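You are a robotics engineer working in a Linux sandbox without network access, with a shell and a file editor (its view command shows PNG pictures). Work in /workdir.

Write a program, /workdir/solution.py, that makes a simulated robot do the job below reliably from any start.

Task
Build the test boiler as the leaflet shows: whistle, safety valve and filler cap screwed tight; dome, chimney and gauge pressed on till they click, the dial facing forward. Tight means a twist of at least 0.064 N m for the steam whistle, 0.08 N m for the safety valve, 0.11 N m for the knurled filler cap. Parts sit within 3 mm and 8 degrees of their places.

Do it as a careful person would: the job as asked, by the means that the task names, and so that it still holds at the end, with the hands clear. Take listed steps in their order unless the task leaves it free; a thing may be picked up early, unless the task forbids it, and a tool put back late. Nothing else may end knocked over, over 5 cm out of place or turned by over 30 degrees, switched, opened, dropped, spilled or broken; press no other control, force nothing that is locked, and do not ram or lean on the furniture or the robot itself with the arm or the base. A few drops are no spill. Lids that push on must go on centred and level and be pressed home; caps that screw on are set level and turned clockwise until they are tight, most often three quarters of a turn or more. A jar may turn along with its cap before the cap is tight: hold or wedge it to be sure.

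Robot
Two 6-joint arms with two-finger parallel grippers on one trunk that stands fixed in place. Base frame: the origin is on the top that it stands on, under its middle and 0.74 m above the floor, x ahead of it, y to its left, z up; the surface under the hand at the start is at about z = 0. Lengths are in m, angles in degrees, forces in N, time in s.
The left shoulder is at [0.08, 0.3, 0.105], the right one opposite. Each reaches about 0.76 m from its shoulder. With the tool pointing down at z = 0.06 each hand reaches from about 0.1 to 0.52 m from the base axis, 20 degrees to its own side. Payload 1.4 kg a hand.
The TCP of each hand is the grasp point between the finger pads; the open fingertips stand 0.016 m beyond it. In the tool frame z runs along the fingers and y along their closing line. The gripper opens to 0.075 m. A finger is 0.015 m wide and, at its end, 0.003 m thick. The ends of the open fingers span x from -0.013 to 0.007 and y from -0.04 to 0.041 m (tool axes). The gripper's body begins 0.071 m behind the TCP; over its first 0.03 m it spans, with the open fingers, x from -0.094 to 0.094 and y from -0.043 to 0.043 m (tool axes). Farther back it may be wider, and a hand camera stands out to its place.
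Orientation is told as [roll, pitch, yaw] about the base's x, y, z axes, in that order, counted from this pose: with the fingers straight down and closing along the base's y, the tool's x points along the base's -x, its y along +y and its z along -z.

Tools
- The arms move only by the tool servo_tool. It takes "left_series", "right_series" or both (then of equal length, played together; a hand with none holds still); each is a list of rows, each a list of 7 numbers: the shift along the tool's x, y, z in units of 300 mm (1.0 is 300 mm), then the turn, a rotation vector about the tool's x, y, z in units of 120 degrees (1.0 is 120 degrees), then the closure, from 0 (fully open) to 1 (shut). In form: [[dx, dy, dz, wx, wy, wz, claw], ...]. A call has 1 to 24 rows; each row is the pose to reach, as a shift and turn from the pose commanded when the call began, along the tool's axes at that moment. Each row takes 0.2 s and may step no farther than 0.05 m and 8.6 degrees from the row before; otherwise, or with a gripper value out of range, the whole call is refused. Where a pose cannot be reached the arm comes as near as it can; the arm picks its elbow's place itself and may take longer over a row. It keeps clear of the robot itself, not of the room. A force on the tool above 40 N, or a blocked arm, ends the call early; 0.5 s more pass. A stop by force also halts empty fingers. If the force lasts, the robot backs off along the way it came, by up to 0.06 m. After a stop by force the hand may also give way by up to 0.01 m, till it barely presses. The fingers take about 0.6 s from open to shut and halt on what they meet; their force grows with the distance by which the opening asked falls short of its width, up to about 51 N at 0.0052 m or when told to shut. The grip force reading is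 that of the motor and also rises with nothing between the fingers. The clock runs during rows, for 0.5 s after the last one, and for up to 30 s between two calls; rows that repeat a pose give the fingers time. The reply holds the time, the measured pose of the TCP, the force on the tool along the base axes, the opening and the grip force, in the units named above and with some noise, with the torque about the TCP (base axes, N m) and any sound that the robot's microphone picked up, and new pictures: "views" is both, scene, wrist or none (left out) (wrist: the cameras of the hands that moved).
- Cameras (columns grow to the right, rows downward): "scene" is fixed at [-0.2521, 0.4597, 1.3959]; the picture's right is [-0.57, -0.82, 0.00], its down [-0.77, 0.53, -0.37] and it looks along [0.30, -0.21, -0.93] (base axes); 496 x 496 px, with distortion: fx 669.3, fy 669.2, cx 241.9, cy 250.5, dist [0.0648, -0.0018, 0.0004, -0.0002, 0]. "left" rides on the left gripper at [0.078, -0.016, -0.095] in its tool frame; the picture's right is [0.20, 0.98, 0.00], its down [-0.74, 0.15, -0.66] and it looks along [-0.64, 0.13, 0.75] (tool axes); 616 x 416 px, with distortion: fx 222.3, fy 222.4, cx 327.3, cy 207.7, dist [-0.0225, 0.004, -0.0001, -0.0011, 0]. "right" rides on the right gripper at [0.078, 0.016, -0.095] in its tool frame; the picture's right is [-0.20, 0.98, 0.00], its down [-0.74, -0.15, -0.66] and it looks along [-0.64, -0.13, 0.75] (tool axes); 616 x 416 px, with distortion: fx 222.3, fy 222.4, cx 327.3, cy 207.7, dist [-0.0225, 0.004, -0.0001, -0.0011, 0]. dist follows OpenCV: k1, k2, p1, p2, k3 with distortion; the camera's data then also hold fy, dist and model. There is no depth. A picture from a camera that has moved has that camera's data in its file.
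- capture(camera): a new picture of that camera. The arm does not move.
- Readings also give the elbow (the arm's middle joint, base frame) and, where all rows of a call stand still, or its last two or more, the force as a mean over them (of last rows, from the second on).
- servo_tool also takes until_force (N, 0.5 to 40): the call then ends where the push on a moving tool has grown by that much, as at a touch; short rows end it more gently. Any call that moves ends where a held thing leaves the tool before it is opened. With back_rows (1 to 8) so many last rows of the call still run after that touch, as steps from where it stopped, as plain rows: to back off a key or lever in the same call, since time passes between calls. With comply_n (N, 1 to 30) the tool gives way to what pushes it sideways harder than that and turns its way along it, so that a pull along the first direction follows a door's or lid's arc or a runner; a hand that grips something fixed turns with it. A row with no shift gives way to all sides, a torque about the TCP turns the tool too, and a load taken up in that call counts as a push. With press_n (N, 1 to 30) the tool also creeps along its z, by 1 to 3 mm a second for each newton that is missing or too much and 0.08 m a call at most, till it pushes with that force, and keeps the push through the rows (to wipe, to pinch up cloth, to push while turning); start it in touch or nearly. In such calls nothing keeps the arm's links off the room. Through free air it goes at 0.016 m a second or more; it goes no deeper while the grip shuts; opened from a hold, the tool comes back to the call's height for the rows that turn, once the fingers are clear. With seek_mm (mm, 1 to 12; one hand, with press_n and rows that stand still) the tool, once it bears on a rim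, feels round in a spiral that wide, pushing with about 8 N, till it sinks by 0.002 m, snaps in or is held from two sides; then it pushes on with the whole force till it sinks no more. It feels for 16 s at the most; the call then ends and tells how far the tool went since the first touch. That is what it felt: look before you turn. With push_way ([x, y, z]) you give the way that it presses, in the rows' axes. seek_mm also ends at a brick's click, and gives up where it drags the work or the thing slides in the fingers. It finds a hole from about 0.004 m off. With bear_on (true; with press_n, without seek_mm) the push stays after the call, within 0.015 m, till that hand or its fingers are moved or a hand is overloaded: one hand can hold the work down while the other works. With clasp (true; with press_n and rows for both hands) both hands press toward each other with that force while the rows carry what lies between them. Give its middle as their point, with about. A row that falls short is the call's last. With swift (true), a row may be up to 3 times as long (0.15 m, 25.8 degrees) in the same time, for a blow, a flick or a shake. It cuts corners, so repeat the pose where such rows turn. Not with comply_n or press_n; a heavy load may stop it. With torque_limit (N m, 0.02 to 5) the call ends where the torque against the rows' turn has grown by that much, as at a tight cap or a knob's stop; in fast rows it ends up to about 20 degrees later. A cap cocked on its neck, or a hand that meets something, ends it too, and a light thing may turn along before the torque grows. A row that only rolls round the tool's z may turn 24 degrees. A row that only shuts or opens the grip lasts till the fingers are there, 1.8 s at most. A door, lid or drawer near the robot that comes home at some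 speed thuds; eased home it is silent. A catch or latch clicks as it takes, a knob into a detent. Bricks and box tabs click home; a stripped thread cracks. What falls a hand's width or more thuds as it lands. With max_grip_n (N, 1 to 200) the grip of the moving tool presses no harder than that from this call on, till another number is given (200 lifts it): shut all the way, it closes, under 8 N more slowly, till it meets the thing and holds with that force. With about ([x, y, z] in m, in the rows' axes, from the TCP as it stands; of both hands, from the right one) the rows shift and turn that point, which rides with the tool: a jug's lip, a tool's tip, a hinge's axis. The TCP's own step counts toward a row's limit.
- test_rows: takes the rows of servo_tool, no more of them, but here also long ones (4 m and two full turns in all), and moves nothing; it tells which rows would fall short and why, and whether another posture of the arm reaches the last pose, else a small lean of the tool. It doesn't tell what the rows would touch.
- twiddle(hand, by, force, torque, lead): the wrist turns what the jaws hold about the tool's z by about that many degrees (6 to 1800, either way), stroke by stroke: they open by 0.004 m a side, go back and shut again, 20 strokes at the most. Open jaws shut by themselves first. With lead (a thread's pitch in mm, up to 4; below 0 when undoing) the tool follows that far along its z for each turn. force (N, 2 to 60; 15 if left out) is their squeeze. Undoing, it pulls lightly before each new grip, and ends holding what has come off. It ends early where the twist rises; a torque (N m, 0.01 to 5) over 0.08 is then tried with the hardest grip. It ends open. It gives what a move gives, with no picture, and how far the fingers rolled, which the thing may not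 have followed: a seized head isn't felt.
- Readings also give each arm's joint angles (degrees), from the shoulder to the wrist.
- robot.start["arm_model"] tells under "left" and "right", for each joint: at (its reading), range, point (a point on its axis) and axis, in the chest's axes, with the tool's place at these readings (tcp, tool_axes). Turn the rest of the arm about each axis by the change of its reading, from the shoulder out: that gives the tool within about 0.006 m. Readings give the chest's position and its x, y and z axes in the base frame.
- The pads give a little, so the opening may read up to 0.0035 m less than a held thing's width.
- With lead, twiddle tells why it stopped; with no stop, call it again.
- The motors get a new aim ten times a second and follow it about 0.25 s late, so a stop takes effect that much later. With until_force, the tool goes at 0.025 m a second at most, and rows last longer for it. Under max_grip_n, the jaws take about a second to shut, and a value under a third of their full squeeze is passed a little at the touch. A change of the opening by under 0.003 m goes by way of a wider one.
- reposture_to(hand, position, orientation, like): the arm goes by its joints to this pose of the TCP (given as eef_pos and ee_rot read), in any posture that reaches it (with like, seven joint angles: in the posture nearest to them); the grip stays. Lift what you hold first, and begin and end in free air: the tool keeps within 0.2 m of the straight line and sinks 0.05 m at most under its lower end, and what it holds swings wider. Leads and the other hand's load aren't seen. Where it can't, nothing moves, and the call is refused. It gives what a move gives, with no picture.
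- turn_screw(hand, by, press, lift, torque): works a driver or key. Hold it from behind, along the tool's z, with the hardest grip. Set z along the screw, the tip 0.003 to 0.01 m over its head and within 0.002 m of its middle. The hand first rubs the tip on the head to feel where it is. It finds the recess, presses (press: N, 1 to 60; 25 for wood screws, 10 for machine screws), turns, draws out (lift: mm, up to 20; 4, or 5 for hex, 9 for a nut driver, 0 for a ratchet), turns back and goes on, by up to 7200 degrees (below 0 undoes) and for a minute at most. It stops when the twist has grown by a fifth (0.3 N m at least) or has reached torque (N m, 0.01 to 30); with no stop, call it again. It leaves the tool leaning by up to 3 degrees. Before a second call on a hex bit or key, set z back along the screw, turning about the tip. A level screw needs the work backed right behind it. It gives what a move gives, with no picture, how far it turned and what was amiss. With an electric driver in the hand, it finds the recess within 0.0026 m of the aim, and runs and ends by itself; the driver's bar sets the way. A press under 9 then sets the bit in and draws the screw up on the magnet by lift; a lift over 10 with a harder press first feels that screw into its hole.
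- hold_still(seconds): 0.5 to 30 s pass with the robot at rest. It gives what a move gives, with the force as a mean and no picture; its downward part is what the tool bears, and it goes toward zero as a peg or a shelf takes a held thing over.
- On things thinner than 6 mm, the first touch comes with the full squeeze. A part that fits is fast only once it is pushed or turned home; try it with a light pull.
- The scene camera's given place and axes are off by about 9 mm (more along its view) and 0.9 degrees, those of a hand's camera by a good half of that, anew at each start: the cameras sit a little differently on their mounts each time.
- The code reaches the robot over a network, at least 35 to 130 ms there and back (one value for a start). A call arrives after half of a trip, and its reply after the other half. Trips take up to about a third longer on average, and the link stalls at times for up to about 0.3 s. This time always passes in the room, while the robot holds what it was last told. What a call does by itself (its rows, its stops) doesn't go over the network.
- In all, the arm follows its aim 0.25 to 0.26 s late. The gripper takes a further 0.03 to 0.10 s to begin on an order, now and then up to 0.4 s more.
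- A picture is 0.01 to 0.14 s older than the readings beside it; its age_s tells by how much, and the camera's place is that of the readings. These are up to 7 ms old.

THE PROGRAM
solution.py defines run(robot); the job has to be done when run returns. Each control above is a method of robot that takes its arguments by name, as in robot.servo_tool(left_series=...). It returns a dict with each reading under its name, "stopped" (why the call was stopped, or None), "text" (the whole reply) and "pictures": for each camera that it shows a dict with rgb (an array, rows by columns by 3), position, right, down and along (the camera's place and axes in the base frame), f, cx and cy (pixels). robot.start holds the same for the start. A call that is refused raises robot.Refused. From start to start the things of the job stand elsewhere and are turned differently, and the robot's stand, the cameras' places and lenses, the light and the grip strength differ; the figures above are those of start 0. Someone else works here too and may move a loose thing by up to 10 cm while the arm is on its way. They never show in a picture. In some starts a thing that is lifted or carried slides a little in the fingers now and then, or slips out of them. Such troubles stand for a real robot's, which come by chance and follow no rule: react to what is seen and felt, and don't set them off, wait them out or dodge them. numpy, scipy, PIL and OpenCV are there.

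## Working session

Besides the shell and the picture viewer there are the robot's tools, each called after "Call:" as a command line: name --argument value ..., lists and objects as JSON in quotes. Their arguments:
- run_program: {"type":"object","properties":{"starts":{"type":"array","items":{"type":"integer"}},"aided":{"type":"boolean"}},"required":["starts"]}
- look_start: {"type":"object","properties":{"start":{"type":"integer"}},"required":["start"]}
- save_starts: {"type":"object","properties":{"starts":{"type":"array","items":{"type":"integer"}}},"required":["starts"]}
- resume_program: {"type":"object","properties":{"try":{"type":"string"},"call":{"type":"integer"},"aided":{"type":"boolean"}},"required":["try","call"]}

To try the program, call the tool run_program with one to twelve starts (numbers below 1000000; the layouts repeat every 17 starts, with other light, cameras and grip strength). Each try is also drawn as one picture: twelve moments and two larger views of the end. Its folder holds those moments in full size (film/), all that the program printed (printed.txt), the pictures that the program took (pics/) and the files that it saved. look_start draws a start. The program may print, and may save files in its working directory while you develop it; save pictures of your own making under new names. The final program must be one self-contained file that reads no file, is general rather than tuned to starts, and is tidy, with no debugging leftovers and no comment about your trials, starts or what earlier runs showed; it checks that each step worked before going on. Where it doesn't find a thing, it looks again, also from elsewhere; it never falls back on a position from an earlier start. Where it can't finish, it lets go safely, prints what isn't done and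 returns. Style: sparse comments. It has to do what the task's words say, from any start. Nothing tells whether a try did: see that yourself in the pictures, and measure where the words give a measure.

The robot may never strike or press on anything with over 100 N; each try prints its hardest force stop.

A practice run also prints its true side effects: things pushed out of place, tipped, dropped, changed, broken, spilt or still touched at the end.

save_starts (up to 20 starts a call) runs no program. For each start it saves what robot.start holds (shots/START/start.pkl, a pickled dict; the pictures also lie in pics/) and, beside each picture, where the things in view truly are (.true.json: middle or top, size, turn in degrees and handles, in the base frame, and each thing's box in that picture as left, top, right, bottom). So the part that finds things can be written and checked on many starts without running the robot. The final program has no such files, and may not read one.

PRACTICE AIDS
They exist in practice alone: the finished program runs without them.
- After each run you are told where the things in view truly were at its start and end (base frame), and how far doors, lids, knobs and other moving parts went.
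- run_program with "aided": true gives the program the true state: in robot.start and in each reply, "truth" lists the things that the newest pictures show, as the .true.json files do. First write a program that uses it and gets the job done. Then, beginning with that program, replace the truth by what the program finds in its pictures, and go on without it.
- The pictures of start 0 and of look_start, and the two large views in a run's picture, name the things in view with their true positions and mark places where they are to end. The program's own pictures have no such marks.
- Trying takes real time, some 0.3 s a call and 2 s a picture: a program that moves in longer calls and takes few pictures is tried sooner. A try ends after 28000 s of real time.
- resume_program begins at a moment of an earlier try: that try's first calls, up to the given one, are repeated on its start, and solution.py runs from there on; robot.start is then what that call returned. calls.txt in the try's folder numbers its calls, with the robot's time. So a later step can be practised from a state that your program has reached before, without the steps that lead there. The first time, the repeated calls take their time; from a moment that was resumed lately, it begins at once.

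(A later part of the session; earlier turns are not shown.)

```bash
cd /workdir; cat src/b_vision.py
```

```text
# ---------------------------------------------------------------- pictures

class Picture:
    def __init__(self, shot):
        self.rgb = shot['rgb']
        self.size = np.array(self.rgb.shape[1::-1])
        self.focal = np.array([shot['f'], shot.get('fy', shot['f'])])
        self.centre = np.array([shot['cx'], shot['cy']])
        self.lens = np.array(shot.get('dist', np.zeros(5)), float)
        axes = np.array([shot['right'], shot['down'], shot['along']]).T
        self.given = pose(Rotation.from_matrix(axes).as_matrix(), shot['position'])
        r, g, b = np.moveaxis(self.rgb.astype(np.float32) / 255, 2, 0)
        self.look = np.dstack([2 * np.sqrt(.3 * r + .59 * g + .11 * b + .02),
                               2 * (r - g) / (r + g + .15), 1.2 * (g - b) / (g + b + .15)])
        self.hidden = np.zeros(self.rgb.shape[:2], bool)
        self.slopes = {}

    def project(self, X):
        x, y = np.moveaxis(np.clip(X[..., :2] / np.maximum(X[..., 2:], 1e-3), -2.5, 2.5), -1, 0)
        k1, k2, p1, p2, k3 = self.lens
        r2 = x * x + y * y
        g = 1 + r2 * (k1 + r2 * (k2 + r2 * k3))
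        return np.stack([x * g + 2 * p1 * x * y + p2 * (r2 + 2 * x * x),
                         y * g + 2 * p2 * x * y + p1 * (r2 + 2 * y * y)], -1) * self.focal + self.centre

    def rays(self, pixels):
        u = cv2.undistortPoints((np.reshape(pixels, (-1, 1, 2)) - self.centre) / self.focal, np.eye(3), self.lens)
        return unit(np.c_[u[:, 0], np.ones(len(u))])

    def shows(self, pixels):
        u = np.clip(pixels.round().astype(int), 0, self.size - 1)
        return ((u > 2) & (u < self.size - 3)).all(-1) & ~self.hidden[u[..., 1], u[..., 0]]

    def sample(self, pixels):
        return cv2.remap(self.look, pixels.astype(np.float32), None, cv2.INTER_LINEAR, borderMode=cv2.BORDER_REPLICATE)

    def gradients(self, blur):
        """Blurred unit gradients of the three channels, and their direction regardless of sign."""
        if blur not in self.slopes:
            smooth = cv2.GaussianBlur(self.look, (0, 0), .8)
            gx, gy = (cv2.Sobel(smooth, cv2.CV_32F, dx, 1 - dx) / 8 for dx in (1, 0))
            size = np.sqrt((gx ** 2 + gy ** 2).sum(2, keepdims=True) + .04 ** 2)
            gx, gy = gx / size, gy / size
            g = np.dstack([gx, gy, (gx ** 2 - gy ** 2).sum(2), 2 * (gx * gy).sum(2)])
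            g[self.hidden] = 0
            g = cv2.GaussianBlur(g, (0, 0), blur) * np.float32(np.hypot(1, blur / 1.5))
            g[[0, -1]] = g[:, [0, -1]] = 0
            self.slopes[blur] = g
        return self.slopes[blur]


class Outline:
    """The edges that a shape at T (in the camera's frame) shows, with other shapes around it."""

    def __init__(self, picture, shape, T, others=(), ground='table'):
        self.picture, self.T = picture, T
        facing = ((inv(T)[:3, 3] - shape.points)[:, None] * shape.flanks).sum(2) > 0
        i = np.flatnonzero((facing[:, 0] ^ facing[:, 1]) | (facing[:, 0] & shape.sharp))
        X = apply(T, shape.points[i])
        pixels = picture.project(X)
        along = picture.project(apply(T, shape.points[i] + shape.steps[i])) - pixels
        keep = (X[:, 2] > .015) & picture.shows(pixels) & (i * .618034 % 1 < norm(along) / 1.5)
        i, X, pixels, across = i[keep], X[keep], pixels[keep], unit(along[keep, ::-1] * [1, -1])
        n = len(i)
        depth, stuff, normal = np.full(3 * n, 9.), np.full(3 * n, STUFFS.index(ground)), np.zeros((3 * n, 3))
        if n:
            rays = np.vstack([unit(X), picture.rays(pixels - .6 * across), picture.rays(pixels + .6 * across)])
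            for other, at in [(shape, T), *others]:
                d, face = other.cast(inv(at)[:3, 3], rays @ at[:3, :3])
                near = d < depth
                depth[near], stuff[near] = d[near], other.stuff[face[near]]
                normal[near] = other.normals[face[near]] @ at[:3, :3].T
        depth, stuff, normal = depth.reshape(3, n), stuff.reshape(3, n), normal.reshape(3, n, 3)
        keep = (stuff[1] != stuff[2]) | ((normal[1] * normal[2]).sum(1) < .85) | (abs(depth[1] - depth[2]) > .008)
        keep &= depth[0] > norm(X) - .4 * MM
        self.index, self.pixels, self.across = i[keep], pixels[keep], across[keep]
        self.points = shape.points[self.index]
        change = COLOURS[stuff[2, keep]] - COLOURS[stuff[1, keep]]
        self.change, self.contrast = unit(change), np.clip(norm(change) / .5, .2, 1)

    def __len__(self):
        return len(self.index)

    def flow(self):
        """Pixel motion of each edge point for the six motions of the shape."""
        moved = [self.picture.project(apply(self.T @ twist(e * 1e-5), self.points)) for e in np.eye(6)]
        return (np.stack(moved, 2) - self.pixels[..., None]) / 1e-5

    def peaks(self, reach):
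        """Offsets and weights of the picture's strongest edges across each edge point."""
        s = np.arange(-reach - .5, reach + .51, .5)
        line = self.pixels[:, None] + s[:, None] * self.across[:, None]
        aside = self.across[:, None, ::-1] * [.8, -.8]
        look = sum(self.picture.sample(line + k * aside) for k in (-1, 0, 1)) / 3
        slope = look[:, 2:] - look[:, :-2]
        size = norm(slope)
        agrees = np.clip(.35 + (slope * self.change[:, None]).sum(2) / (size + 1e-6), .03, 1)
        agrees = np.where(self.change.any(1)[:, None], agrees, .7)
        a, b, c = size[:, :-2], size[:, 1:-1], size[:, 2:]
        weight = ((b >= a) & (b > c)) * agrees[:, 1:-1] * b ** 2 / (b ** 2 + .09 ** 2)
        offset = s[2:-2] + .5 * np.clip((a - c) / (2 * (a - 2 * b + c) - 1e-9), -.5, .5)
        best = np.argsort(-weight, 1)[:, :6]
        return np.take_along_axis(offset, best, 1), np.take_along_axis(weight, best, 1)

    def rate(self, pixels, pick, blur):
        """How well the picked edge points match the picture when moved to each row of pixels."""
        n, d = self.across[pick], self.change[pick]
        wanted = np.c_[.6 * d * n[:, :1], .6 * d * n[:, 1:], .4 * (n[:, 0] ** 2 - n[:, 1] ** 2), .8 * n[:, 0] * n[:, 1]]
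        u = np.clip(pixels + .5, 0, self.picture.size - 1).astype(int)
        found = self.picture.gradients(blur)[u[..., 1], u[..., 0]]
        return found.reshape(len(u), -1) @ wanted.astype(np.float32).ravel() / len(pick)

    def some(self, count):
        return np.unique(np.linspace(0, len(self) - 1, count).astype(int))


def pull(offsets, weights, moved, width):
    near = weights * np.exp(-.5 * ((offsets - moved[:, None]) / width) ** 2)
    total = near.sum(1)
    return (near * offsets).sum(1) / (total + 1e-9), np.minimum(total, 1)


class Fit:
    """Moves a shape from `start` onto the picture's edges, under a prior around `expected`."""

    def __init__(self, draw, start, expected, cov, widths):
        self.T, self.score, self.count, self.merit, self.surprise = start, 0., 0, -9., 0.
        prior = np.linalg.inv(cov)
        for width in widths:
            edges = draw(self.T)
            if len(edges) < 12:
                self.score = 0.
                return
            offsets, weights = edges.peaks(int(2 * width + 2))
            J = np.einsum('nij,ni->nj', edges.flow(), edges.across)
            away, x = between(expected, self.T), np.zeros(6)
            for k in range(6):
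                target, hit = pull(offsets, weights, J @ x, width * (1 - .06 * k))
                trust = hit / (hit + .15) * .15 / min(width, 1.5) ** 2
                self.info = J.T @ (J * trust[:, None])
                x = np.linalg.solve(self.info + prior, J.T @ (trust * target) - prior @ away)
            self.T, self.score, self.count = self.T @ twist(x), np.average(hit, weights=edges.contrast), len(edges)
        self.surprise = np.sqrt((away + x) @ prior @ (away + x))
        self.merit = self.score - .004 * self.surprise ** 2


def track(draw, expected, cov):
    """Searches the likely poses along the directions that show most, then refines the best of them."""
    edges = draw(expected)
    if len(edges) < 12:
        return Fit(draw, expected, expected, cov, [1])
    pick, root = edges.some(120), np.linalg.cholesky(cov)
    flow = edges.flow()[pick] @ root
    power, ways = np.linalg.eigh(np.einsum('nij,nik->jk', flow, flow) / len(pick))
    reach = 3 * np.sqrt(np.maximum(power, 0))
    if reach[-1] < 2.5:
        return Fit(draw, expected, expected, cov, (1.2, .8))
    pitch = 1.5
    while np.prod(2 * np.round(reach / pitch) + 1) > 20000:
        pitch *= 1.2
    axes = [np.linspace(-3, 3, 2 * n + 1) if n else [0.] for n in np.round(reach / pitch).astype(int)]
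    z = np.stack(np.meshgrid(*axes, indexing='ij'), -1).reshape(-1, 6) @ ways.T
    z = z[norm(z) < 4.2]
    blur, moves = max(1., round(pitch * .6)), flow.reshape(-1, 6).T
    rates = np.concatenate([edges.rate(edges.pixels[pick] + (part @ moves).reshape(len(part), -1, 2), pick, blur)
                            for part in np.array_split(z, len(z) // 2000 + 1)]) - .003 * norm(z) ** 2
    widths = [w for w in (5, 3.2, 2) if w < 1.2 * pitch] + [1.4, 1., .8]
    fits, top = [], rates.max()
    while len(fits) < 3 and rates.max() >= top - .2 * abs(top):
        best = z[rates.argmax()]
        fits.append(Fit(draw, expected @ twist(root @ best), expected, cov, widths))
        rates[norm((z - best) @ ways * reach / 3) < 2 * pitch] = -9
    return max(fits, key=lambda fit: fit.merit)
```

```bash
cd /workdir; cat src/c_world.py
```

```text
# ---------------------------------------------------------------- what is known

def doubts(doubt, frame=EYE):
    """Covariance of a thing's pose from deviations along the axes of a frame that rides on it."""
    G = adjoint(frame) * doubt
    return G @ G.T


class Thing:
    """A rigid thing whose pose is held relative to a parent: an arm, another thing, or the room."""

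    def __init__(self, world, name, T, doubt, parent=None, ground='table'):
        self.world, self.name, self.shape, self.hull = world, name, SHAPES.get(name), HULLS.get(name)
        self.local, self.parent, self.ground = T, parent, ground
        self.slot, self.jolt, self.steady = world.enter(self, doubt), None, False

    @property
    def pose(self):
        return self.parent.pose @ self.local if self.parent else self.local

    def jacobian(self):
        A = adjoint(inv(self.local)) @ self.parent.jacobian() if self.parent else np.zeros((6, len(self.world.cov)))
        A[:, self.slot] += np.eye(6)
        return A

    def nudge(self, error):
        self.local = self.local @ twist(error)

    def loosen(self, doubt, frame=EYE):
        self.world.cov[self.slot, self.slot] += doubts(doubt, frame)

    def forget(self, T, doubt, parent=None):
        self.local, self.parent = T, parent
        self.world.cov[self.slot] = self.world.cov[:, self.slot] = 0
        self.loosen(doubt)

    def attach(self, parent):
        self.local, A = self.world.relation(parent, self)
        F = np.eye(len(self.world.cov))
        F[self.slot] = A
        self.world.cov, self.parent = F @ self.world.cov @ F.T, parent


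class World:
    def __init__(self):
        self.cov, self.members, self.things = np.zeros((0, 0)), [], {}

    def enter(self, member, doubt):
        n = len(self.cov)
        self.cov = np.pad(self.cov, (0, len(doubt)))
        self.cov[n:, n:] = np.diag(np.square(doubt))
        self.members.append(member)
        return slice(n, len(self.cov))

    @staticmethod
    def relation(frame, thing):
        """Pose of a thing in another's frame (None: the room), and how it depends on the filter's errors."""
        if frame is None:
            return thing.pose, thing.jacobian()
        T = inv(frame.pose) @ thing.pose
        return T, thing.jacobian() - adjoint(inv(T)) @ frame.jacobian()

    def nudge(self, error):
        for member in self.members:
            member.nudge(error[member.slot])

    def measure(self, A, residual, noise):
        gain = self.cov @ A.T @ np.linalg.inv(A @ self.cov @ A.T + np.diag(np.square(noise)))
        self.nudge(gain @ residual)
        self.shrink(gain @ A @ self.cov)

    def shrink(self, amount):
        self.cov = self.cov - (amount + amount.T) / 2

    def assume(self, frame, thing, T, noise, point=EYE):
        """Takes in that a point of the thing lies at T in the frame; infinite noise leaves that freedom alone."""
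        now, A = self.relation(frame, thing)
        known = np.isfinite(noise)
        self.measure((adjoint(inv(point)) @ A)[known], between(now @ point, T)[known], noise[known])

    def match(self, picture, camera, thing, extras, jolt=None):
        """Fits a thing in a picture; with a jolt, as if it had that much more doubt."""
        T, A = self.relation(camera, thing)
        view = inv(camera.pose)
        others = [(t.shape, view @ t.pose) for t in self.things.values() if t is not thing] + list(extras)
        middle = shift(*thing.shape.bounds.mean(0))
        ray = unit(inv(T @ middle)[:3, 3]) * .5 * MM * (1 + .04 / norm(np.ptp(thing.shape.bounds, axis=0)))
        floor = adjoint(middle) @ np.c_[np.diag(spread(.12, .08)), np.r_[ray, 0, 0, 0]]
        cov = A @ self.cov @ A.T + floor @ floor.T + (0 if jolt is None else jolt)
        fit = track(lambda at: Outline(picture, thing.shape, at, others, thing.ground), T, cov)
        fit.cov, fit.jolt, fit.good = cov, jolt, fit.score > .25 and fit.surprise < 6
        return fit

    def accept(self, camera, thing, fit):
        if fit.jolt is not None:
            self.cov[thing.slot, thing.slot] += fit.jolt
        T, A = self.relation(camera, thing)
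        link = self.cov @ A.T
        gain = link @ np.linalg.inv(fit.cov)
        goal = T @ twist(A @ gain @ between(T, fit.T))
        self.nudge(gain @ between(T, fit.T))
        self.nudge(gain @ between(inv(camera.pose) @ thing.pose, goal))
        self.shrink(link @ fit.info @ np.linalg.inv(np.eye(6) + fit.cov @ fit.info) @ link.T)

    def spot(self, picture, camera, thing, extras=()):
        """Takes in where a picture shows a thing: near its known place, or else after the jolt that it may have had."""
        fit = self.match(picture, camera, thing, extras)
        fit.jolted = False
        if thing.jolt is not None:
            wide = self.match(picture, camera, thing, extras, thing.jolt)
            fit.gain = wide.merit - fit.merit  #DBG
            if wide.good and (wide.merit > fit.merit + .05 or not fit.good):
                wide.gain = fit.gain  #DBG
                fit, wide.jolted = wide, True
        if fit.good and (fit.jolted or not thing.steady):
            self.accept(camera, thing, fit)
        return fit
```

```bash
cd /workdir; cat src/d_arm.py
```

```text
# ---------------------------------------------------------------- arms

FULL_GAP = 75 * MM
DRAG = np.array([.55, .9, 1.1, 1.1, 1., .95]) * DEG
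STIFFNESS = np.array([80, 80, 80, 10, 10, 10])
BACKLASH, SPARE = .2 * DEG, 4 * DEG
# Doubts on: joint offsets, sag, backlash, two terms of eccentricity, the base, the tool and a local remainder.
ARM_DOUBT = np.r_[[.03] * 6, [.08] * 6, [.003] * 6, [.008] * 12, spread(9, .5), spread(5, 1), spread(.7, .18)]
LOCAL = slice(42, 48)


class Chain:
    def __init__(self, start, name):
        model, chest = start['arm_model'][name], np.array(start['chest position'])
        self.real = norm(np.array(model['axis'])) > .5
        self.zero, self.limits = (np.array(model[key])[self.real] * DEG for key in ('at', 'range'))
        self.points = np.array(model['point'])[self.real] + chest
        self.axes = unit(np.array(model['axis'])[self.real])
        self.tool = pose(Rotation.from_matrix(np.array(model['tool_axes']).T).as_matrix(), model['tcp'] + chest)

    def links(self, q):
        T, frames = EYE, []
        for point, axis, angle in zip(self.points, self.axes, q - self.zero):
            R = cv2.Rodrigues(axis * angle)[0]
            T = T @ pose(R, point - R @ point)
            frames.append(T)
        return np.array(frames)

    def forward(self, q):
        """The tool's pose and its Jacobian along the tool's own axes."""
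        frames = self.links(q)
        T = frames[-1] @ self.tool
        axes = np.einsum('nij,nj->ni', frames[:, :3, :3], self.axes)
        levers = T[:3, 3] - np.einsum('nij,nj->ni', frames[:, :3, :3], self.points) - frames[:, :3, 3]
        return T, np.c_[np.cross(axes, levers) @ T[:3, :3], axes @ T[:3, :3]].T

    def inverse(self, goal, q, margin=0.):
        """Joint angles near q that reach the goal, or None."""
        low, high = (self.limits + [margin, -margin]).T
        scale, last = np.array([1, 1, 1, .2, .2, .2]), np.inf
        for _ in range(40):
            T, J = self.forward(q)
            error, J = between(T, goal) * scale, J * scale[:, None]
            if norm(error) < 1e-5 and (low <= q).all() and (q <= high).all():
                return q
            if abs(norm(error) - last) < 1e-3 * norm(error):
                break
            last = norm(error)
            step = np.linalg.solve(J.T @ J + 1e-5 * np.eye(6), J.T @ error)
            q = np.clip(q + step * min(1, .4 / (abs(step).max() + 1e-12)), low, high)
        return None


class Arm:
    """One arm with its hand and camera. `pose` is where the tool truly is, as far as the filter knows."""

    def __init__(self, robot, world, name):
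        self.robot, self.world, self.name = robot, world, name
        self.chain = Chain(robot.start, name)
        self.errors = np.zeros(len(ARM_DOUBT))
        self.slot = world.enter(self, ARM_DOUBT)
        self.q = np.array(robot.start[name + '_joint angles'])[self.chain.real] * DEG
        self.slack, self.way, self.drag = np.zeros(6), np.zeros(6), DRAG.copy()
        self.drag_cov = np.tile(np.diag([.1, .2]) ** 2 * DEG ** 2, (6, 1, 1))
        self.load, self.lift = None, 0.
        self.read(robot.start)
        self.aim, self.opening = self.q.copy(), self.gap
        self.picture = Picture(robot.start['pictures'][name])
        self.camera = Thing(world, 'camera', inv(self.chain.forward(self.q)[0]) @ self.picture.given, spread(5, .35), self)
        foot = shift(*self.chain.points[0, :2])
        raised = (foot @ shift(r, 0, z) @ turn(y=-lean * DEG) @ DOWN
                  for r in (.15, .2, .27, .36) for z, lean in ((.1, 0), (.15, 0), (.19, 15), (.24, 30)))
        self.cruising = [q for q in map(self.posture, raised) if q is not None]

    def read(self, reply):
        R = Rotation.from_euler('xyz', reply[self.name + '_ee_rot'], degrees=True).as_matrix()
        rough = np.array(reply[self.name + '_joint angles'])[self.chain.real] * DEG
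        T, J = self.chain.forward(rough)
        weight = 1 / spread(.04, .04)
        miss = between(T, pose(R, reply[self.name + '_eef_pos']) @ DOWN)
        rows = np.vstack([J * weight[:, None], np.eye(6) / (.15 * DEG)])
        q = rough + np.linalg.lstsq(rows, np.r_[miss * weight, np.zeros(6)], rcond=None)[0]
        self.drift(norm(q - self.q))
        self.reply, self.q, self.gap = reply, q, reply[self.name + '_finger_gap']
        self.force, self.moment = (np.array(reply[self.name + key]) for key in ('_wrist_force', '_moment'))

    def drift(self, travel):
        """The local remainder of the arm's error fades as the joints move."""
        keep = np.exp(-travel / (50 * DEG))
        i = np.arange(self.slot.start, self.slot.stop)[LOCAL]
        self.errors[LOCAL] *= keep
        self.world.cov[i] *= keep
        self.world.cov[:, i] *= keep
        self.world.cov[i, i] += (1 - keep ** 2) * ARM_DOUBT[LOCAL] ** 2

    def nudge(self, error):
        self.errors += error

    def causes(self, q, slack):
        T, J = self.chain.forward(q)
        up = T[2, :3]
        return np.array([np.ones(6), up @ J[:3] + np.cross([-.044, 0, -.15], up) @ J[3:], slack, np.sin(q), np.cos(q)])

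    def bent(self, q, slack):
        T, J = self.chain.forward(q + (self.errors[:30].reshape(5, 6) * self.causes(q, slack)).sum(0))
        return twist(self.errors[30:36]) @ T @ twist(self.errors[36:42] + self.errors[LOCAL]), J

    @property
    def pose(self):
        return self.bent(self.q, self.slack)[0]

    def jacobian(self):
        T, J = self.bent(self.q, self.slack)
        A = np.zeros((6, len(self.world.cov)))
        A[:, self.slot] = np.hstack([*(J * c for c in self.causes(self.q, self.slack)), adjoint(inv(T)), np.eye(6), np.eye(6)])
        return A

    def solve(self, goal, q, slack=None, margin=1.5 * DEG):
        """Joint readings near q at which the tool truly is at the goal, or None."""
        for leeway in (-10 * DEG, -10 * DEG, margin):
            flaw = inv(self.bent(q, self.slack if slack is None else slack)[0]) @ self.chain.forward(q)[0]
            q = self.chain.inverse(goal @ flaw, q, leeway)
            if q is None:
                break
        return q

    def posture(self, goal):
        """Joint readings for a goal anywhere, with some travel to spare, or None."""
        away = goal[:3, 3] + [-.044, 0, -.15] @ goal[:3, :3].T - self.chain.points[0]
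        bearing = np.arctan2(away[1], away[0])
        side = np.sign(self.chain.axes[0, 2])
        q = np.array([side * bearing, 10 * DEG, 110 * DEG, 60 * DEG, 90 * DEG, side * wrap(bearing - heading(goal))])
        return self.solve(goal, q, np.zeros(6), SPARE) if abs(q[5]) < 135 * DEG and norm(away) < .62 else None

    def need(self, goal, near=None):
        q = self.solve(goal, self.q if near is None else near, np.zeros(6))
        if q is None:
            raise Trouble(f'the {self.name} arm cannot reach its goal')
        return q

    def line(self, goals, pace=1., q=None):
        """Joint path along straight lines through the goals, or None."""
        q = self.q if q is None else q
        here, path = self.bent(q, self.slack)[0], []
        for goal in goals:
            step = between(here, goal)
            count = int(max(norm(step[:3]) / .03, norm(step[3:]) / (6 * DEG)) / pace) + 1
            for k in range(1, count + 1):
                q = self.solve(here @ twist(step * k / count), q)
                if q is None:
                    return None
                path.append(q)
            here = goal
        return path

    def series(self, aims):
        origin, claw = self.chain.forward(self.aim)[0], float(np.clip(1 - self.opening / FULL_GAP, 0, 1))
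        rows = [np.zeros(6)]
        for aim in aims:
            row = between(origin, self.chain.forward(aim)[0])
            if norm(row[3:] - rows[-1][3:]) > np.pi:
                row[3:] -= 2 * np.pi * unit(row[3:])
            rows.append(row)
        return {self.name + '_series': [[*map(float, row / spread(300, 120)), claw] for row in rows[1:]]}

    def allows(self, path):
        """Asks the robot whether it would follow the path without meeting itself."""
        pick = np.unique(np.linspace(0, len(path) - 1, 24).round().astype(int))
        return 'fall short:' not in self.robot.test_rows(**self.series([path[i] for i in pick]))['text']

    def send(self, aims, **options):
        """Plays joint aims as rows, cut into allowed steps and calls. True if all of them ran."""
        rows, waiting = [self.aim], [np.clip(aim, *(self.chain.limits + [.3 * DEG, -.3 * DEG]).T) for aim in aims]
        while waiting:
            step = between(self.chain.forward(rows[-1])[0], self.chain.forward(waiting[0])[0])
            if norm(step[:3]) < .048 and norm(step[3:]) < 8.3 * DEG:
                rows.append(waiting.pop(0))
            else:
                waiting.insert(0, (rows[-1] + waiting[0]) / 2)
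        while len(rows) > 1:
            turned = np.cumsum(abs(np.diff(rows[:25], axis=0)).sum(1))
            count = 24 if np.ptp(rows[:25], axis=0).sum() < 2 else max(1, int((turned < 2).sum()))
            self.read(self.robot.servo_tool(**self.series(rows[1:count + 1]), **options))
            rows = rows[min(count, len(rows) - 1):]
            self.aim = rows[0]
            if self.reply['stopped'] or 'as far as the arm can' in self.reply['text']:
                self.lose_aim()
                return False
        return True

    def lose_aim(self):
        self.aim = self.q.copy()
        self.drag_cov[:, 0, :] = self.drag_cov[:, :, 0] = 0
        self.drag_cov[:, 0, 0] = self.drag ** 2

    def strain(self, q):
        """How far the joints must be led to give the upward force `lift` at the load."""
        if not self.lift:
            return np.zeros(6)
        T, J = self.bent(q, self.slack)
        point = apply(self.load.local, self.load.shape.bounds.mean(0))
        return self.lift * (T[2, :3] @ J[:3] + np.cross(point, T[2, :3]) @ J[3:]) / STIFFNESS

    def drive(self, path, rest=2, free=True, **options):
        """Follows a joint path, leading each joint by its friction; free moves also teach that friction."""
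        q, slack, aims = self.q, self.slack, []
        lead, way = .6 * np.clip(self.aim - self.strain(q) - q, -self.drag, self.drag), np.zeros(6)
        for target in path:
            moving = abs(target - q) > .02 * DEG
            way = np.where(moving, np.sign(target - q), way)
            lead = np.where(moving, way * self.drag, lead)
            slack = np.clip(slack + (target - q) * moving / BACKLASH, -1, 1)
            q = np.where(moving, target, q)
            aims.append(q + lead + self.strain(q))
        before = self.q
        done = self.send(aims + aims[-1:] * rest, **options)
        self.slack = np.clip(self.slack + (self.q - before) / BACKLASH, -1, 1) if len(path) == 1 or not done else slack
        if done and free:
            self.learn(way, way != 0, norm(self.q - before), .25 * DEG)
        return done

    def learn(self, way, moved, travel, noise):
        """Updates each joint's friction, and the aim that the motors are taken to hold."""
        self.aim, lag = self.aim.copy(), self.aim - self.strain(self.q) - self.q
        for j, cov in enumerate(self.drag_cov):
            cov += np.eye(2) * (.025 * DEG + .002 * travel) ** 2
            if moved[j]:
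                h = np.array([1, -way[j]])
                gain = cov @ h / (h @ cov @ h + noise ** 2)
                offset, more = gain * (way[j] * self.drag[j] - lag[j])
                self.aim[j] += offset
                self.drag[j] = np.clip(self.drag[j] + more, .5 * DRAG[j], 2 * DRAG[j])
                cov -= np.outer(gain, h @ cov)

    def dither(self, q, size=1.7, free=True, **options):
        """Rocks the joints about q with a fading swing, which leaves them there in spite of their friction."""
        J = self.chain.forward(q)[1]
        sways = [np.array([1, a, b, c, d, 1]) * self.drag for a in (1, -1) for b in (1, -1) for c in (1, -1) for d in (1, -1)]
        sway = min(sways, key=lambda s: norm(J[:3] @ s))
        swings = np.repeat(np.linspace(size, .3, 11) * (-1) ** np.arange(11), 2)
        middle = q + self.strain(q)
        done = self.send([middle + swing * sway for swing in swings] + [middle], **options)
        self.slack = np.zeros(6)
        if done and free:
            self.learn(np.zeros(6), np.ones(6), 0, .07 * DEG)
        return done

    def feel(self, force, width):
        """Lets the hand go down and feel its way into a hole."""
        down = -self.chain.forward(self.aim)[0][2, :3]
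        self.read(self.robot.servo_tool(**self.series([self.aim] * 2), press_n=force, seek_mm=width / MM, push_way=down.tolist()))
        self.lose_aim()

    def follow(self, path, **options):
        if path is None:
            raise Trouble(f'the {self.name} arm finds no way to its goal')
        last = path[-2] if len(path) > 1 else self.q
        if abs(path[-1] - last).max() > 1.5 * DEG:
            path = [*path[:-1], last + .8 * (path[-1] - last), path[-1]]
        return self.drive(path, **options)

    def move(self, *goals, pace=1., **options):
        return self.follow(self.line(goals, pace), **options)

    def miss(self, goal):
        error = between(self.pose, goal)
        return max(norm(error[:3]), norm(error[3:]) * .06)

    def settle(self, goal, within=.4 * MM, tries=3):
        if self.miss(goal) > 3 * MM:
            self.move(goal)
        for _ in range(tries):
            if self.miss(goal) < within:
                break
            self.dither(self.need(goal))

    def grip(self, opening, force=200):
        self.opening = opening
        return self.send([self.aim] * 3, max_grip_n=force)

    def fingers(self):
        return Shape(finger_solids(self.gap / MM))

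    def calibrate(self):
        """Finds the camera's place on the hand from the fingers in its picture."""
        self.picture.hidden[305:] = True
        fingers = Thing(self.world, 'fingers', EYE, spread(.1, .05), self)
        fingers.shape = self.fingers()
        return self.world.spot(self.picture, self.camera, fingers)

    def look(self, *things):
        """Takes a picture and fits these things in it, the largest first."""
        self.picture = Picture(self.robot.capture(camera=self.name)['pictures'][self.name])
        self.picture.hidden[305:] = True
        extras = [(self.fingers(), inv(self.camera.local))]
        return [self.world.spot(self.picture, self.camera, thing, extras) for thing in things]
```

```bash
cd /workdir; cat src/e_space.py src/f_parts.py
```

```text
# ---------------------------------------------------------------- free space

PALM = skin([box('', (-94, 40), (-43, 43), (-71, -130)), box('', (40, 96), (-43, 43), (-78, -130))], 16)
# The left hand as balls (x, y, z, radius), for keeping clear of the robot itself.
BALLS = np.array([[85, -20, -142, 17], [-34, -5, -177, 33], [-53, 25, -59, 39], [-69, -40, -66, 25], [4, 41, -1, 3],
                  [3, -38, 3, 5], [-4, 52, -62, 14], [-8, -40, -57, 24]]) * MM
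MAST = np.array([[.021, 0, 0], [-.072, 0, .3]])
SELF_MARGIN, WAY_MARGIN = 8 * MM, 16 * MM
SIDESTEPS = [twist(sign * step) for step in np.diag(spread((5, 2, 5), 3))[:5] for sign in (1, -1)]


def gap_to_rod(points, a, b):
    t = np.clip((points - a) @ (b - a) / ((b - a) @ (b - a)), 0, 1)
    return norm(points - a - t[:, None] * (b - a))


class Space:
    """The room that a hand has, at one opening and with what it carries, among the things as they now stand."""

    def __init__(self, arm, gap, load=None, without=(), extra=()):
        self.arm = arm
        self.cloud = np.vstack([skin(finger_solids(gap / MM), 7), PALM])
        if load:
            self.cloud = np.vstack([self.cloud, apply(load.local, load.hull.points[::4])])
        things = [(t.hull, t.pose) for t in arm.world.things.values() if t is not load and t not in without]
        self.blocks = [(hull, inv(T)) for hull, T in things + list(extra)]
        self.balls = BALLS[:, :3] * [1, 1 if arm.name == 'left' else -1, 1]
        self.checked = {}

    def own_room(self, q):
        chain = self.arm.chain
        links = chain.links(q)
        balls, foot = apply(links[-1] @ chain.tool, self.balls), chain.points[0] * [1, 1, 0]
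        rods = ((apply(links[0], chain.points[1]), apply(links[1], chain.points[2]), .05), (*MAST, .032),
                (foot + [0, -.073, .042], foot + [0, .073, .042], .045))
        return min((gap_to_rod(balls, a, b) - r - BALLS[:, 3]).min() for a, b, r in rods)

    def room_at(self, T):
        cloud = apply(T, self.cloud)
        room = min(cloud[:, 2].min(), .04)
        for hull, back in self.blocks:
            points = apply(back, cloud)
            near = ((points > hull.bounds[0] - room) & (points < hull.bounds[1] + room)).all(1)
            if near.any():
                room = min(room, hull.distance(points[near]).min())
        return room

    def room(self, q):
        if q is None or self.own_room(q) < SELF_MARGIN:
            return -1.
        return self.room_at(self.arm.bent(q, np.zeros(6))[0])

    def leg(self, a, b):
        step = between(self.arm.chain.forward(a)[0], self.arm.chain.forward(b)[0])
        count = int(max(norm(step[:3]) / .025, norm(step[3:]) / (6 * DEG), abs(b - a).max() / (6 * DEG))) + 1
        return [a + (b - a) * k / count for k in range(1, count + 1)]

    def passable(self, path, ends):
        """Near its ends a way may be as tight as they are; farther off it must keep the full margin."""
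        for q in path:
            T = self.arm.bent(q, np.zeros(6))[0]
            far = [norm(T[:3, 3] - at) for at, _, _ in ends]
            if self.own_room(q) < min(SELF_MARGIN, *(own + .05 * d - MM for d, (_, _, own) in zip(far, ends))):
                return False
            if self.room_at(T) < min(WAY_MARGIN, *(room + .15 * d - MM for d, (_, room, _) in zip(far, ends))):
                return False
        return True

    def end(self, q):
        T = self.arm.bent(q, np.zeros(6))[0]
        return T[:3, 3], self.room_at(T), self.own_room(q)

    def exit(self, start, q, wanted=20 * MM):
        """Tool poses that lead from a tight place out to free room, straight up as far as that will do."""
        least, own = min(self.room_at(start), 4 * MM) - MM, min(self.own_room(q), SELF_MARGIN) - MM
        spare = min(SPARE, abs(q[:, None] - self.arm.chain.limits).min() - .3 * DEG)
        queue, seen, best, best_room = [(0., 0, [start], q)], set(), [start], -np.inf
        while queue and len(seen) < 600 and best_room < wanted:
            _, _, path, q = heapq.heappop(queue)
            T = path[-1]
            key = tuple((between(start, T) / spread((3, 1.5, 3), 2)).round())
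            if key in seen:
                continue
            seen.add(key)
            room = self.room_at(T)
            q = self.arm.solve(T, q, np.zeros(6), spare) if room > least else None
            if q is None or self.own_room(q) < own:
                continue
            if room > best_room + .5 * MM:
                best, best_room = path, room
            for k, U in enumerate([above(T, 5 * MM)] + [T @ step for step in SIDESTEPS]):
                aside = norm((U - start)[:2, 3]) + .06 * norm(between(start, U)[3:])
                heapq.heappush(queue, (.3 * aside - U[2, 3] - 2 * room, 20 * len(seen) + k, path + [U], q))
        return best

    def route(self, goal):
        """A clear joint path from where the arm is, straight or by way of raised postures; or None."""
        arm, start = self.arm, self.arm.q
        ends, known = [self.end(start), self.end(goal)], {}

        def clear(a, b):
            key = a.tobytes() + b.tobytes()
            if key not in known:
                known[key] = self.passable([a + (b - a) * t for t in fractions(2 * len(self.leg(a, b)))], ends)
            return known[key]

        def raised(t):
            middle = start + (goal - start) * t
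            return [np.r_[middle[0], q[1:5], middle[5]] for q in arm.cruising]

        ways = [[]] + [[v] for t in (0, .25, .5, .75, 1) for v in raised(t)]
        ways += [[v, w] for v in raised(0) for w in raised(1)]
        ways.sort(key=lambda way: norm(np.diff([start, *way, goal], axis=0) * [1, 1, 1, .6, .6, .3]).sum())
        for way in ways:
            legs = list(zip([start, *way], [*way, goal]))
            if all(clear(a, b) for a, b in legs):
                path = [q for a, b in legs for q in self.leg(a, b) + [b]][:-1]
                if arm.allows(path):
                    return path
        return None


def fractions(count):
    """Even steps from 0 to 1, in an order that meets an obstacle early."""
    return sorted(np.arange(1, count + 1) / count, key=lambda t: (t * count * .618034) % 1)


# ---------------------------------------------------------------- the parts and how to hold them

FINGER_TIP = 16 * MM
ALL_ROUND = range(0, 360, 15)
ANY = np.inf


def above(T, height):
    return shift(z=height) @ T


def level(T):
    return shift(*T[:3, 3]) @ turn(z=heading(T))


class Side:
    """A way to close the jaws on a part: their yaw, its width there, and whether they set it upright and turn it."""

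    def __init__(self, yaw, width, rights=True, turns=True):
        self.yaw, self.width = yaw * DEG, width * MM
        self.play = spread((ANY, .3, ANY), (.4 if rights else ANY, ANY, .4 if turns else ANY))


class Part:
    """Where a part belongs, how deep it engages, and the ways to hold it."""

    def __init__(self, name, base, seat, depth, hold, sides, spins, leans=(0, 10, -10, 20, -20, 30), banks=(0,),
                 bite=7, force=200, weight=0., torque=None, clicks=False):
        self.name, self.base, self.seat, self.depth = name, base, shift(*np.array(seat) * MM), depth * MM
        self.spins, self.force, self.weight, self.torque, self.clicks = spins, force, weight, torque, clicks
        self.round = len(spins) > 2
        self.tilts = sorted(((lean, bank) for lean in leans for bank in banks), key=norm)
        self.hold, self.bite, self.sides = hold, bite * MM, sides

    def contact(self, side, bank):
        return shift(z=self.hold * MM) @ turn(x=bank * DEG) @ turn(z=side.yaw) @ DOWN


def both(yaw, width, **more):
    return [Side(yaw, width, **more), Side(yaw + 180, width, **more)]


def fitting(name, hold, width, sinks=0., **more):
    sides = [Side(yaw, width, turns=False) for yaw in ALL_ROUND]
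    return Part(name, 'barrel', (STUDS[name][0], 0, BUSH_Z - sinks), STUD_Z - BUSH_Z + sinks, hold, sides, ALL_ROUND, **more)


PARTS = [
    Part('burner', 'firebox', (WORKS_X, 0, PLATE_Z), 4.6, 14.5, both(90, 54) + both(0, 30), (0, 180), force=25),
    Part('barrel', 'firebox', (WORKS_X, 0, CRADLE_Z), 6.8, 37.2, both(0, 56, rights=False), (0,), (0, 10, -10, 20, -20),
         (0, 10, -10, 18, -18), bite=11, weight=6.),
    fitting('whistle', 20, 12, .7, leans=(0,), torque=.064),
    fitting('valve', 20, 14, .7, leans=(0,), torque=.08),
    fitting('cap', 15, 22, .7, leans=(0,), torque=.11),
    fitting('dome', 13, 29.6, clicks=True),
    fitting('chimney', 22, 21.6, clicks=True),
    Part('gauge', 'firebox', (*POST_AT, COLLAR_Z), 8, 26, both(0, 12) + both(90, 31, rights=False), (0,), clicks=True)]


class Plan:
    def __init__(self, arm, side, contact, grasp, spin):
        self.arm, self.side, self.contact, self.grasp, self.spin = arm, side, contact, grasp, spin


def ease(space, goals, enough):
    """From 0 to 1, how freely the hand stands at all of the goals; below 0 if it cannot."""
    worst = 1.
    for goal in goals:
        q = space.arm.posture(goal)
        if q is None:
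            return -1.
        limits = space.arm.chain.limits
        worst = min(worst, (space.own_room(q) - SELF_MARGIN) / .02, (space.room_at(goal) - 1.5 * MM) / enough,
                    min(q[5] - limits[5, 0], limits[5, 1] - q[5]) / (25 * DEG))
        if worst < 0:
            break
    return worst


def opening_for(width):
    return min(width + 18 * MM, FULL_GAP)


def choose(arms, part, thing, seat):
    """The easiest way to take the thing and set it on the seat with one grasp, or None."""
    best, best_value, spaces = None, 0., {}

    def space(arm, gap, *without):
        key = arm.name, gap
        if key not in spaces:
            spaces[key] = Space(arm, gap, without=[thing])
        return spaces[key]

    for lean, bank in part.tilts:
        worth = 1 / (1 + np.hypot(lean, bank) / 25)
        for arm in arms:
            setting = {}
            for side in part.sides:
                contact, width = part.contact(side, bank), side.width
                grasp = contact @ turn(y=lean * DEG) @ shift(z=part.bite - FINGER_TIP)
                if worth <= best_value:
                    return best
                at = level(thing.pose) @ grasp
                taking = ease(space(arm, opening_for(width)), [at, above(at, 15 * MM)], 8 * MM)
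                if taking * worth <= best_value:
                    continue
                for spin in part.spins:
                    goal = seat @ turn(z=spin * DEG) @ grasp
                    key = round(heading(goal) / DEG) % 360 if part.round else (spin, side)
                    if key not in setting:
                        turns = (-25, 25) if part.torque else (0,)
                        goals = [above(goal, part.depth + 4 * MM)] + [goal @ turn(z=t * DEG) for t in turns]
                        setting[key] = ease(space(arm, width + 9 * MM), goals, 2 * MM if part.name == 'burner' else 6 * MM)
                    straight = 1 - .1 * abs(wrap(heading(goal) - bearing(arm, goal))) - .03 * abs(wrap(heading(at) - bearing(arm, at)))
                    value = min(taking, setting[key]) * worth * straight
                    if value > best_value:
                        best, best_value = Plan(arm, side, contact, grasp, spin * DEG), value
    return best


def bearing(arm, T):
    return np.arctan2(*(T[:3, 3] - arm.chain.points[0])[1::-1])
```

```bash
cd /workdir; cat src/h_step.py src/i_job.py
```

```text
# ---------------------------------------------------------------- one part, from its tray to its place

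PROBES = [(r * MM * np.cos(a), r * MM * np.sin(a)) for r, count in ((0, 2), (.8, 4), (1.6, 6))
          for a in np.arange(count) * 2 * np.pi / count]
THREAD, LEAD = 4 * MM, MM / (2 * np.pi)
SLIDE = spread((2, .2, 3), (.3, 5, 3))


class Step:
    def __init__(self, job, part, plan):
        self.job, self.world, self.part = job, job.world, part
        self.thing, self.base = job.things[part.name], job.things[part.base]
        self.arm, self.grasp, self.contact, self.spin = plan.arm, plan.grasp, plan.contact, plan.spin
        self.side, self.width = plan.side, plan.side.width

    def seat(self):
        return self.part.seat @ turn(z=self.spin)

    def target(self, height):
        """The tool's pose that puts the held thing this high over its seat."""
        return above(self.base.pose @ self.seat(), height) @ inv(self.thing.local)

    def offset(self):
        return between(self.base.pose @ self.seat(), self.thing.pose)

    def look(self):
        fits = self.arm.look(self.base, self.thing)
        dbg(self, 'look', fs(fits), 'off', vec(self.offset()), 'hand', vec(untwist(self.thing.local @ self.grasp)) if self.arm.load else '')  #DBG
        return fits

    def fetch(self):
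        arm, thing = self.arm, self.thing
        arm.grip(opening_for(self.width))
        goal = level(thing.pose) @ self.grasp
        way = [inv(level(thing.pose)) @ T for T in Space(arm, arm.gap).exit(goal, arm.posture(goal))][::-1]
        self.job.travel(arm, level(thing.pose) @ way[0])
        for stretch in (way[:-4], way[-4:-2], way[-2:]):
            fits = arm.look(thing)
            dbg(self, 'approach', fs(fits), vec(between(arm.pose, level(thing.pose) @ self.grasp)))  #DBG
            if stretch:
                arm.move(*(level(thing.pose) @ T for T in stretch))
        arm.settle(level(thing.pose) @ self.grasp, .8 * MM)
        fits = arm.look(thing)
        dbg(self, 'at', fs(fits), vec(between(arm.pose, level(thing.pose) @ self.grasp)))  #DBG
        arm.grip(0, self.part.force)
        thing.attach(arm)
        arm.load = thing
        thing.loosen(np.where(self.side.play < ANY, spread(3, 2.5), spread(.3, .5)), self.contact)
        self.world.assume(arm, thing, inv(self.grasp) @ self.contact, self.side.play, self.contact)
        fits = arm.look(thing)
        dbg(self, 'held', fs(fits), vec(untwist(thing.local @ self.grasp)))  #DBG
        thing.jolt, thing.steady = doubts(SLIDE, self.contact), True
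        arm.lift = self.part.weight
        self.job.leave(arm)

    def bring(self):
        arm = self.arm
        if self.part.name == 'barrel':
            self.peek()
        goal = self.target(self.part.depth + 6 * MM)
        way = Space(arm, arm.gap, self.thing).exit(goal, arm.need(goal, arm.posture(self.target(0))))[::-1]
        self.job.travel(arm, way[0])
        self.look()
        arm.move(*way[1:-2], self.target(self.part.depth + 6 * MM))
        self.look()

    def peek(self):
        """Looks at the base from beside, since the held thing hides it from above."""
        space = Space(self.arm, self.arm.gap, self.thing)
        for aside, height in ((65, 15), (50, 25), (-50, 25), (40, 15)):
            goal = shift(*self.base.pose[:3, 1] * aside * MM) @ self.target(self.part.depth + height * MM)
            if space.room(self.arm.posture(goal)) > 12 * MM:
                self.job.travel(self.arm, goal)
                self.look()
                return

    def insert(self):
        """Lowers the part past the rim of its seat."""
        arm, depth = self.arm, self.part.depth
        for _ in range(4):
            arm.move(self.target(depth + 2.5 * MM), free=False)
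            dbg(self, 'hover', vec(self.offset()))  #DBG
            arm.feel(6, 4 * MM)
            dbg(self, 'felt', vec(self.offset()), extra(arm.reply))  #DBG
            self.look()
            truly(arm.robot, self.thing.name)  #DBG
            if self.offset()[2] < depth - 2.8 * MM:
                return
            arm.move(self.target(depth + 6 * MM), free=False)
            arm.dither(arm.need(self.target(depth + 6 * MM)))
            self.look()
        raise Trouble(f'the {self.part.name} does not go in')

    def lower(self, height):
        self.arm.move(self.target(height), pace=.06, free=False)
        dbg(self, 'lowered', vec(self.offset()))  #DBG
        self.look()

    def astride(self, yaw, height):
        """The tool's pose around the fitting as it stands on its stud."""
        return self.base.pose @ self.part.seat @ shift(z=height) @ turn(z=yaw) @ self.grasp

    def sweep(self):
        """The ends of the widest stroke that the hand has room for."""
        space = Space(self.arm, self.width + 10 * MM, without=[self.thing])
        ends = [self.spin, self.spin]
        for _ in range(12):
            for k, step in enumerate((-10 * DEG, 10 * DEG)):
                goals = [self.astride(ends[k] + 1.5 * step, height) for height in (0, 5 * MM)]
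                if ends[1] - ends[0] < 155 * DEG and ease(space, goals, MM) > 0:
                    ends[k] += step
        return ends

    def stroke(self, angle):
        """Turns the fitting clockwise about its stud and tells the twist that is left at the end."""
        axis, start = self.base.pose @ self.part.seat, self.arm.pose
        turns = np.linspace(0, -angle, int(angle / (7.5 * DEG)) + 2)[1:]
        self.arm.move(*(axis @ shift(z=t * LEAD) @ turn(z=t) @ inv(axis) @ start for t in turns), pace=1.3, free=False)
        return self.arm.moment[2]

    def screw(self):
        """Turns stroke by stroke, till the fingers have twice slipped on it with ample twist."""
        arm, thing = self.arm, self.thing
        self.lower(THREAD - 1.5 * MM)
        (low, high), yaw, turned, twists, firm = self.sweep(), self.spin, 0., [], 0
        dbg(self, 'sweep', low / DEG, yaw / DEG, high / DEG)  #DBG
        while turned < 7 * 2 * np.pi:
            twists.append(self.stroke(yaw - low))
            turned += yaw - low
            firm = firm + 1 if twists[-1] - np.median(twists[:5]) > 1.6 * self.part.torque else 0
            dbg(self, 'stroke', round(turned / DEG), arm.moment, ((arm.aim - arm.q) / DEG).round(2), firm, extra(arm.reply))  #DBG
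            if arm.load:
                self.let_go()
            else:
                arm.grip(self.width + 10 * MM)
            height = max(THREAD - turned * LEAD, 0)
            thing.local = self.part.seat @ shift(z=height) @ turn(z=self.spin - turned)
            if firm == 2:
                return
            yaw = min(low + 45 * DEG, high) if firm else high
            arm.move(*(self.astride(t, height) for t in np.linspace(low, yaw, int((yaw - low) / (7.5 * DEG)) + 2)[1:]), pace=1.3)
            fits = arm.look(self.base)
            dbg(self, 'back', fs(fits), vec(between(arm.pose, self.astride(yaw, height))))  #DBG
            truly(arm.robot, thing.name)  #DBG
            arm.settle(self.astride(yaw, height), 1.6 * MM)
            arm.grip(0, self.part.force)
        raise Trouble(f'the {self.part.name} does not come tight')

    def press(self):
        """Pushes ever harder till the part clicks."""
        arm = self.arm
        for force in range(4, 37, 4):
            arm.lift = -force
            arm.move(self.target(max(self.offset()[2] - MM, 0)), pace=.06, free=False)
            dbg(self, 'press', force, vec(self.offset()), arm.moment, extra(arm.reply))  #DBG
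            if 'click' in arm.reply['text']:
                break
        self.look()

    def let_go(self):
        arm, thing = self.arm, self.thing
        if arm.lift:
            arm.lift = 0.
            arm.drive([arm.q], free=False)
        thing.attach(self.base)
        thing.loosen(spread(.5, .7))
        thing.jolt, thing.steady = doubts(spread(3, 3)), False
        thing.ground = 'wood'
        arm.load = None
        arm.grip(min(self.width + 10 * MM, FULL_GAP))

    def carry_out(self):
        self.fetch()
        truly(self.arm.robot, self.thing.name)  #DBG
        self.bring()
        save(self.arm.robot, (self.job, self), self.thing.name + '_hover')  #DBG
        self.insert()
        truly(self.arm.robot, self.thing.name, self.base.name)  #DBG
        overlay(self.arm, self.thing.name + '_in', 2)  #DBG
        save(self.arm.robot, (self.job, self), self.thing.name + '_in')  #DBG
        if self.part.torque:
            self.screw()
        else:
            self.press() if self.part.clicks else self.lower(-MM)
            self.let_go()
        self.job.leave(self.arm)
        self.look()
        truly(self.arm.robot, self.thing.name, self.base.name)  #DBG
        overlay(self.arm, self.thing.name + '_done', 2)  #DBG
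        save(self.arm.robot, (self.job, self), self.thing.name + '_done')  #DBG


# ---------------------------------------------------------------- the job

class Job:
    def __init__(self, robot):
        self.robot, self.world = robot, World()
        self.things, self.working = self.world.things, None
        self.arms = [Arm(robot, self.world, name) for name in ('left', 'right')]
        for arm in self.arms:
            arm.calibrate()

    def leave(self, arm):
        """Draws the hand out to free room."""
        for _ in range(4):
            way = Space(arm, arm.gap, arm.load).exit(arm.pose, arm.q)[1:]
            if not way or arm.move(*way, free=False):
                return
        raise Trouble(f'the {arm.name} hand cannot get clear')

    def travel(self, arm, goal):
        q = arm.posture(goal)
        for _ in range(3):
            if arm.follow(None if q is None else Space(arm, arm.gap, arm.load).route(q)):
                dbg(arm, 'travelled', vec(between(arm.pose, goal)))  #DBG
                return
            self.leave(arm)
        raise Trouble(f'the {arm.name} arm is held up on its way')

    def park(self, arm):
        out = 50 * DEG * (1 if arm.name == 'left' else -1)
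        self.travel(arm, shift(*arm.chain.points[0, :2]) @ turn(z=out) @ shift(.2, 0, .15) @ DOWN)

    def plan(self, part):
        plan = choose(self.arms, part, self.things[part.name], self.things[part.base].pose @ part.seat)
        if plan is None:
            raise Trouble(f'no arm can take the {part.name} to its place')
        if self.working not in (None, plan.arm):
            self.park(self.working)
        self.working = plan.arm
        return Step(self, part, plan)
```

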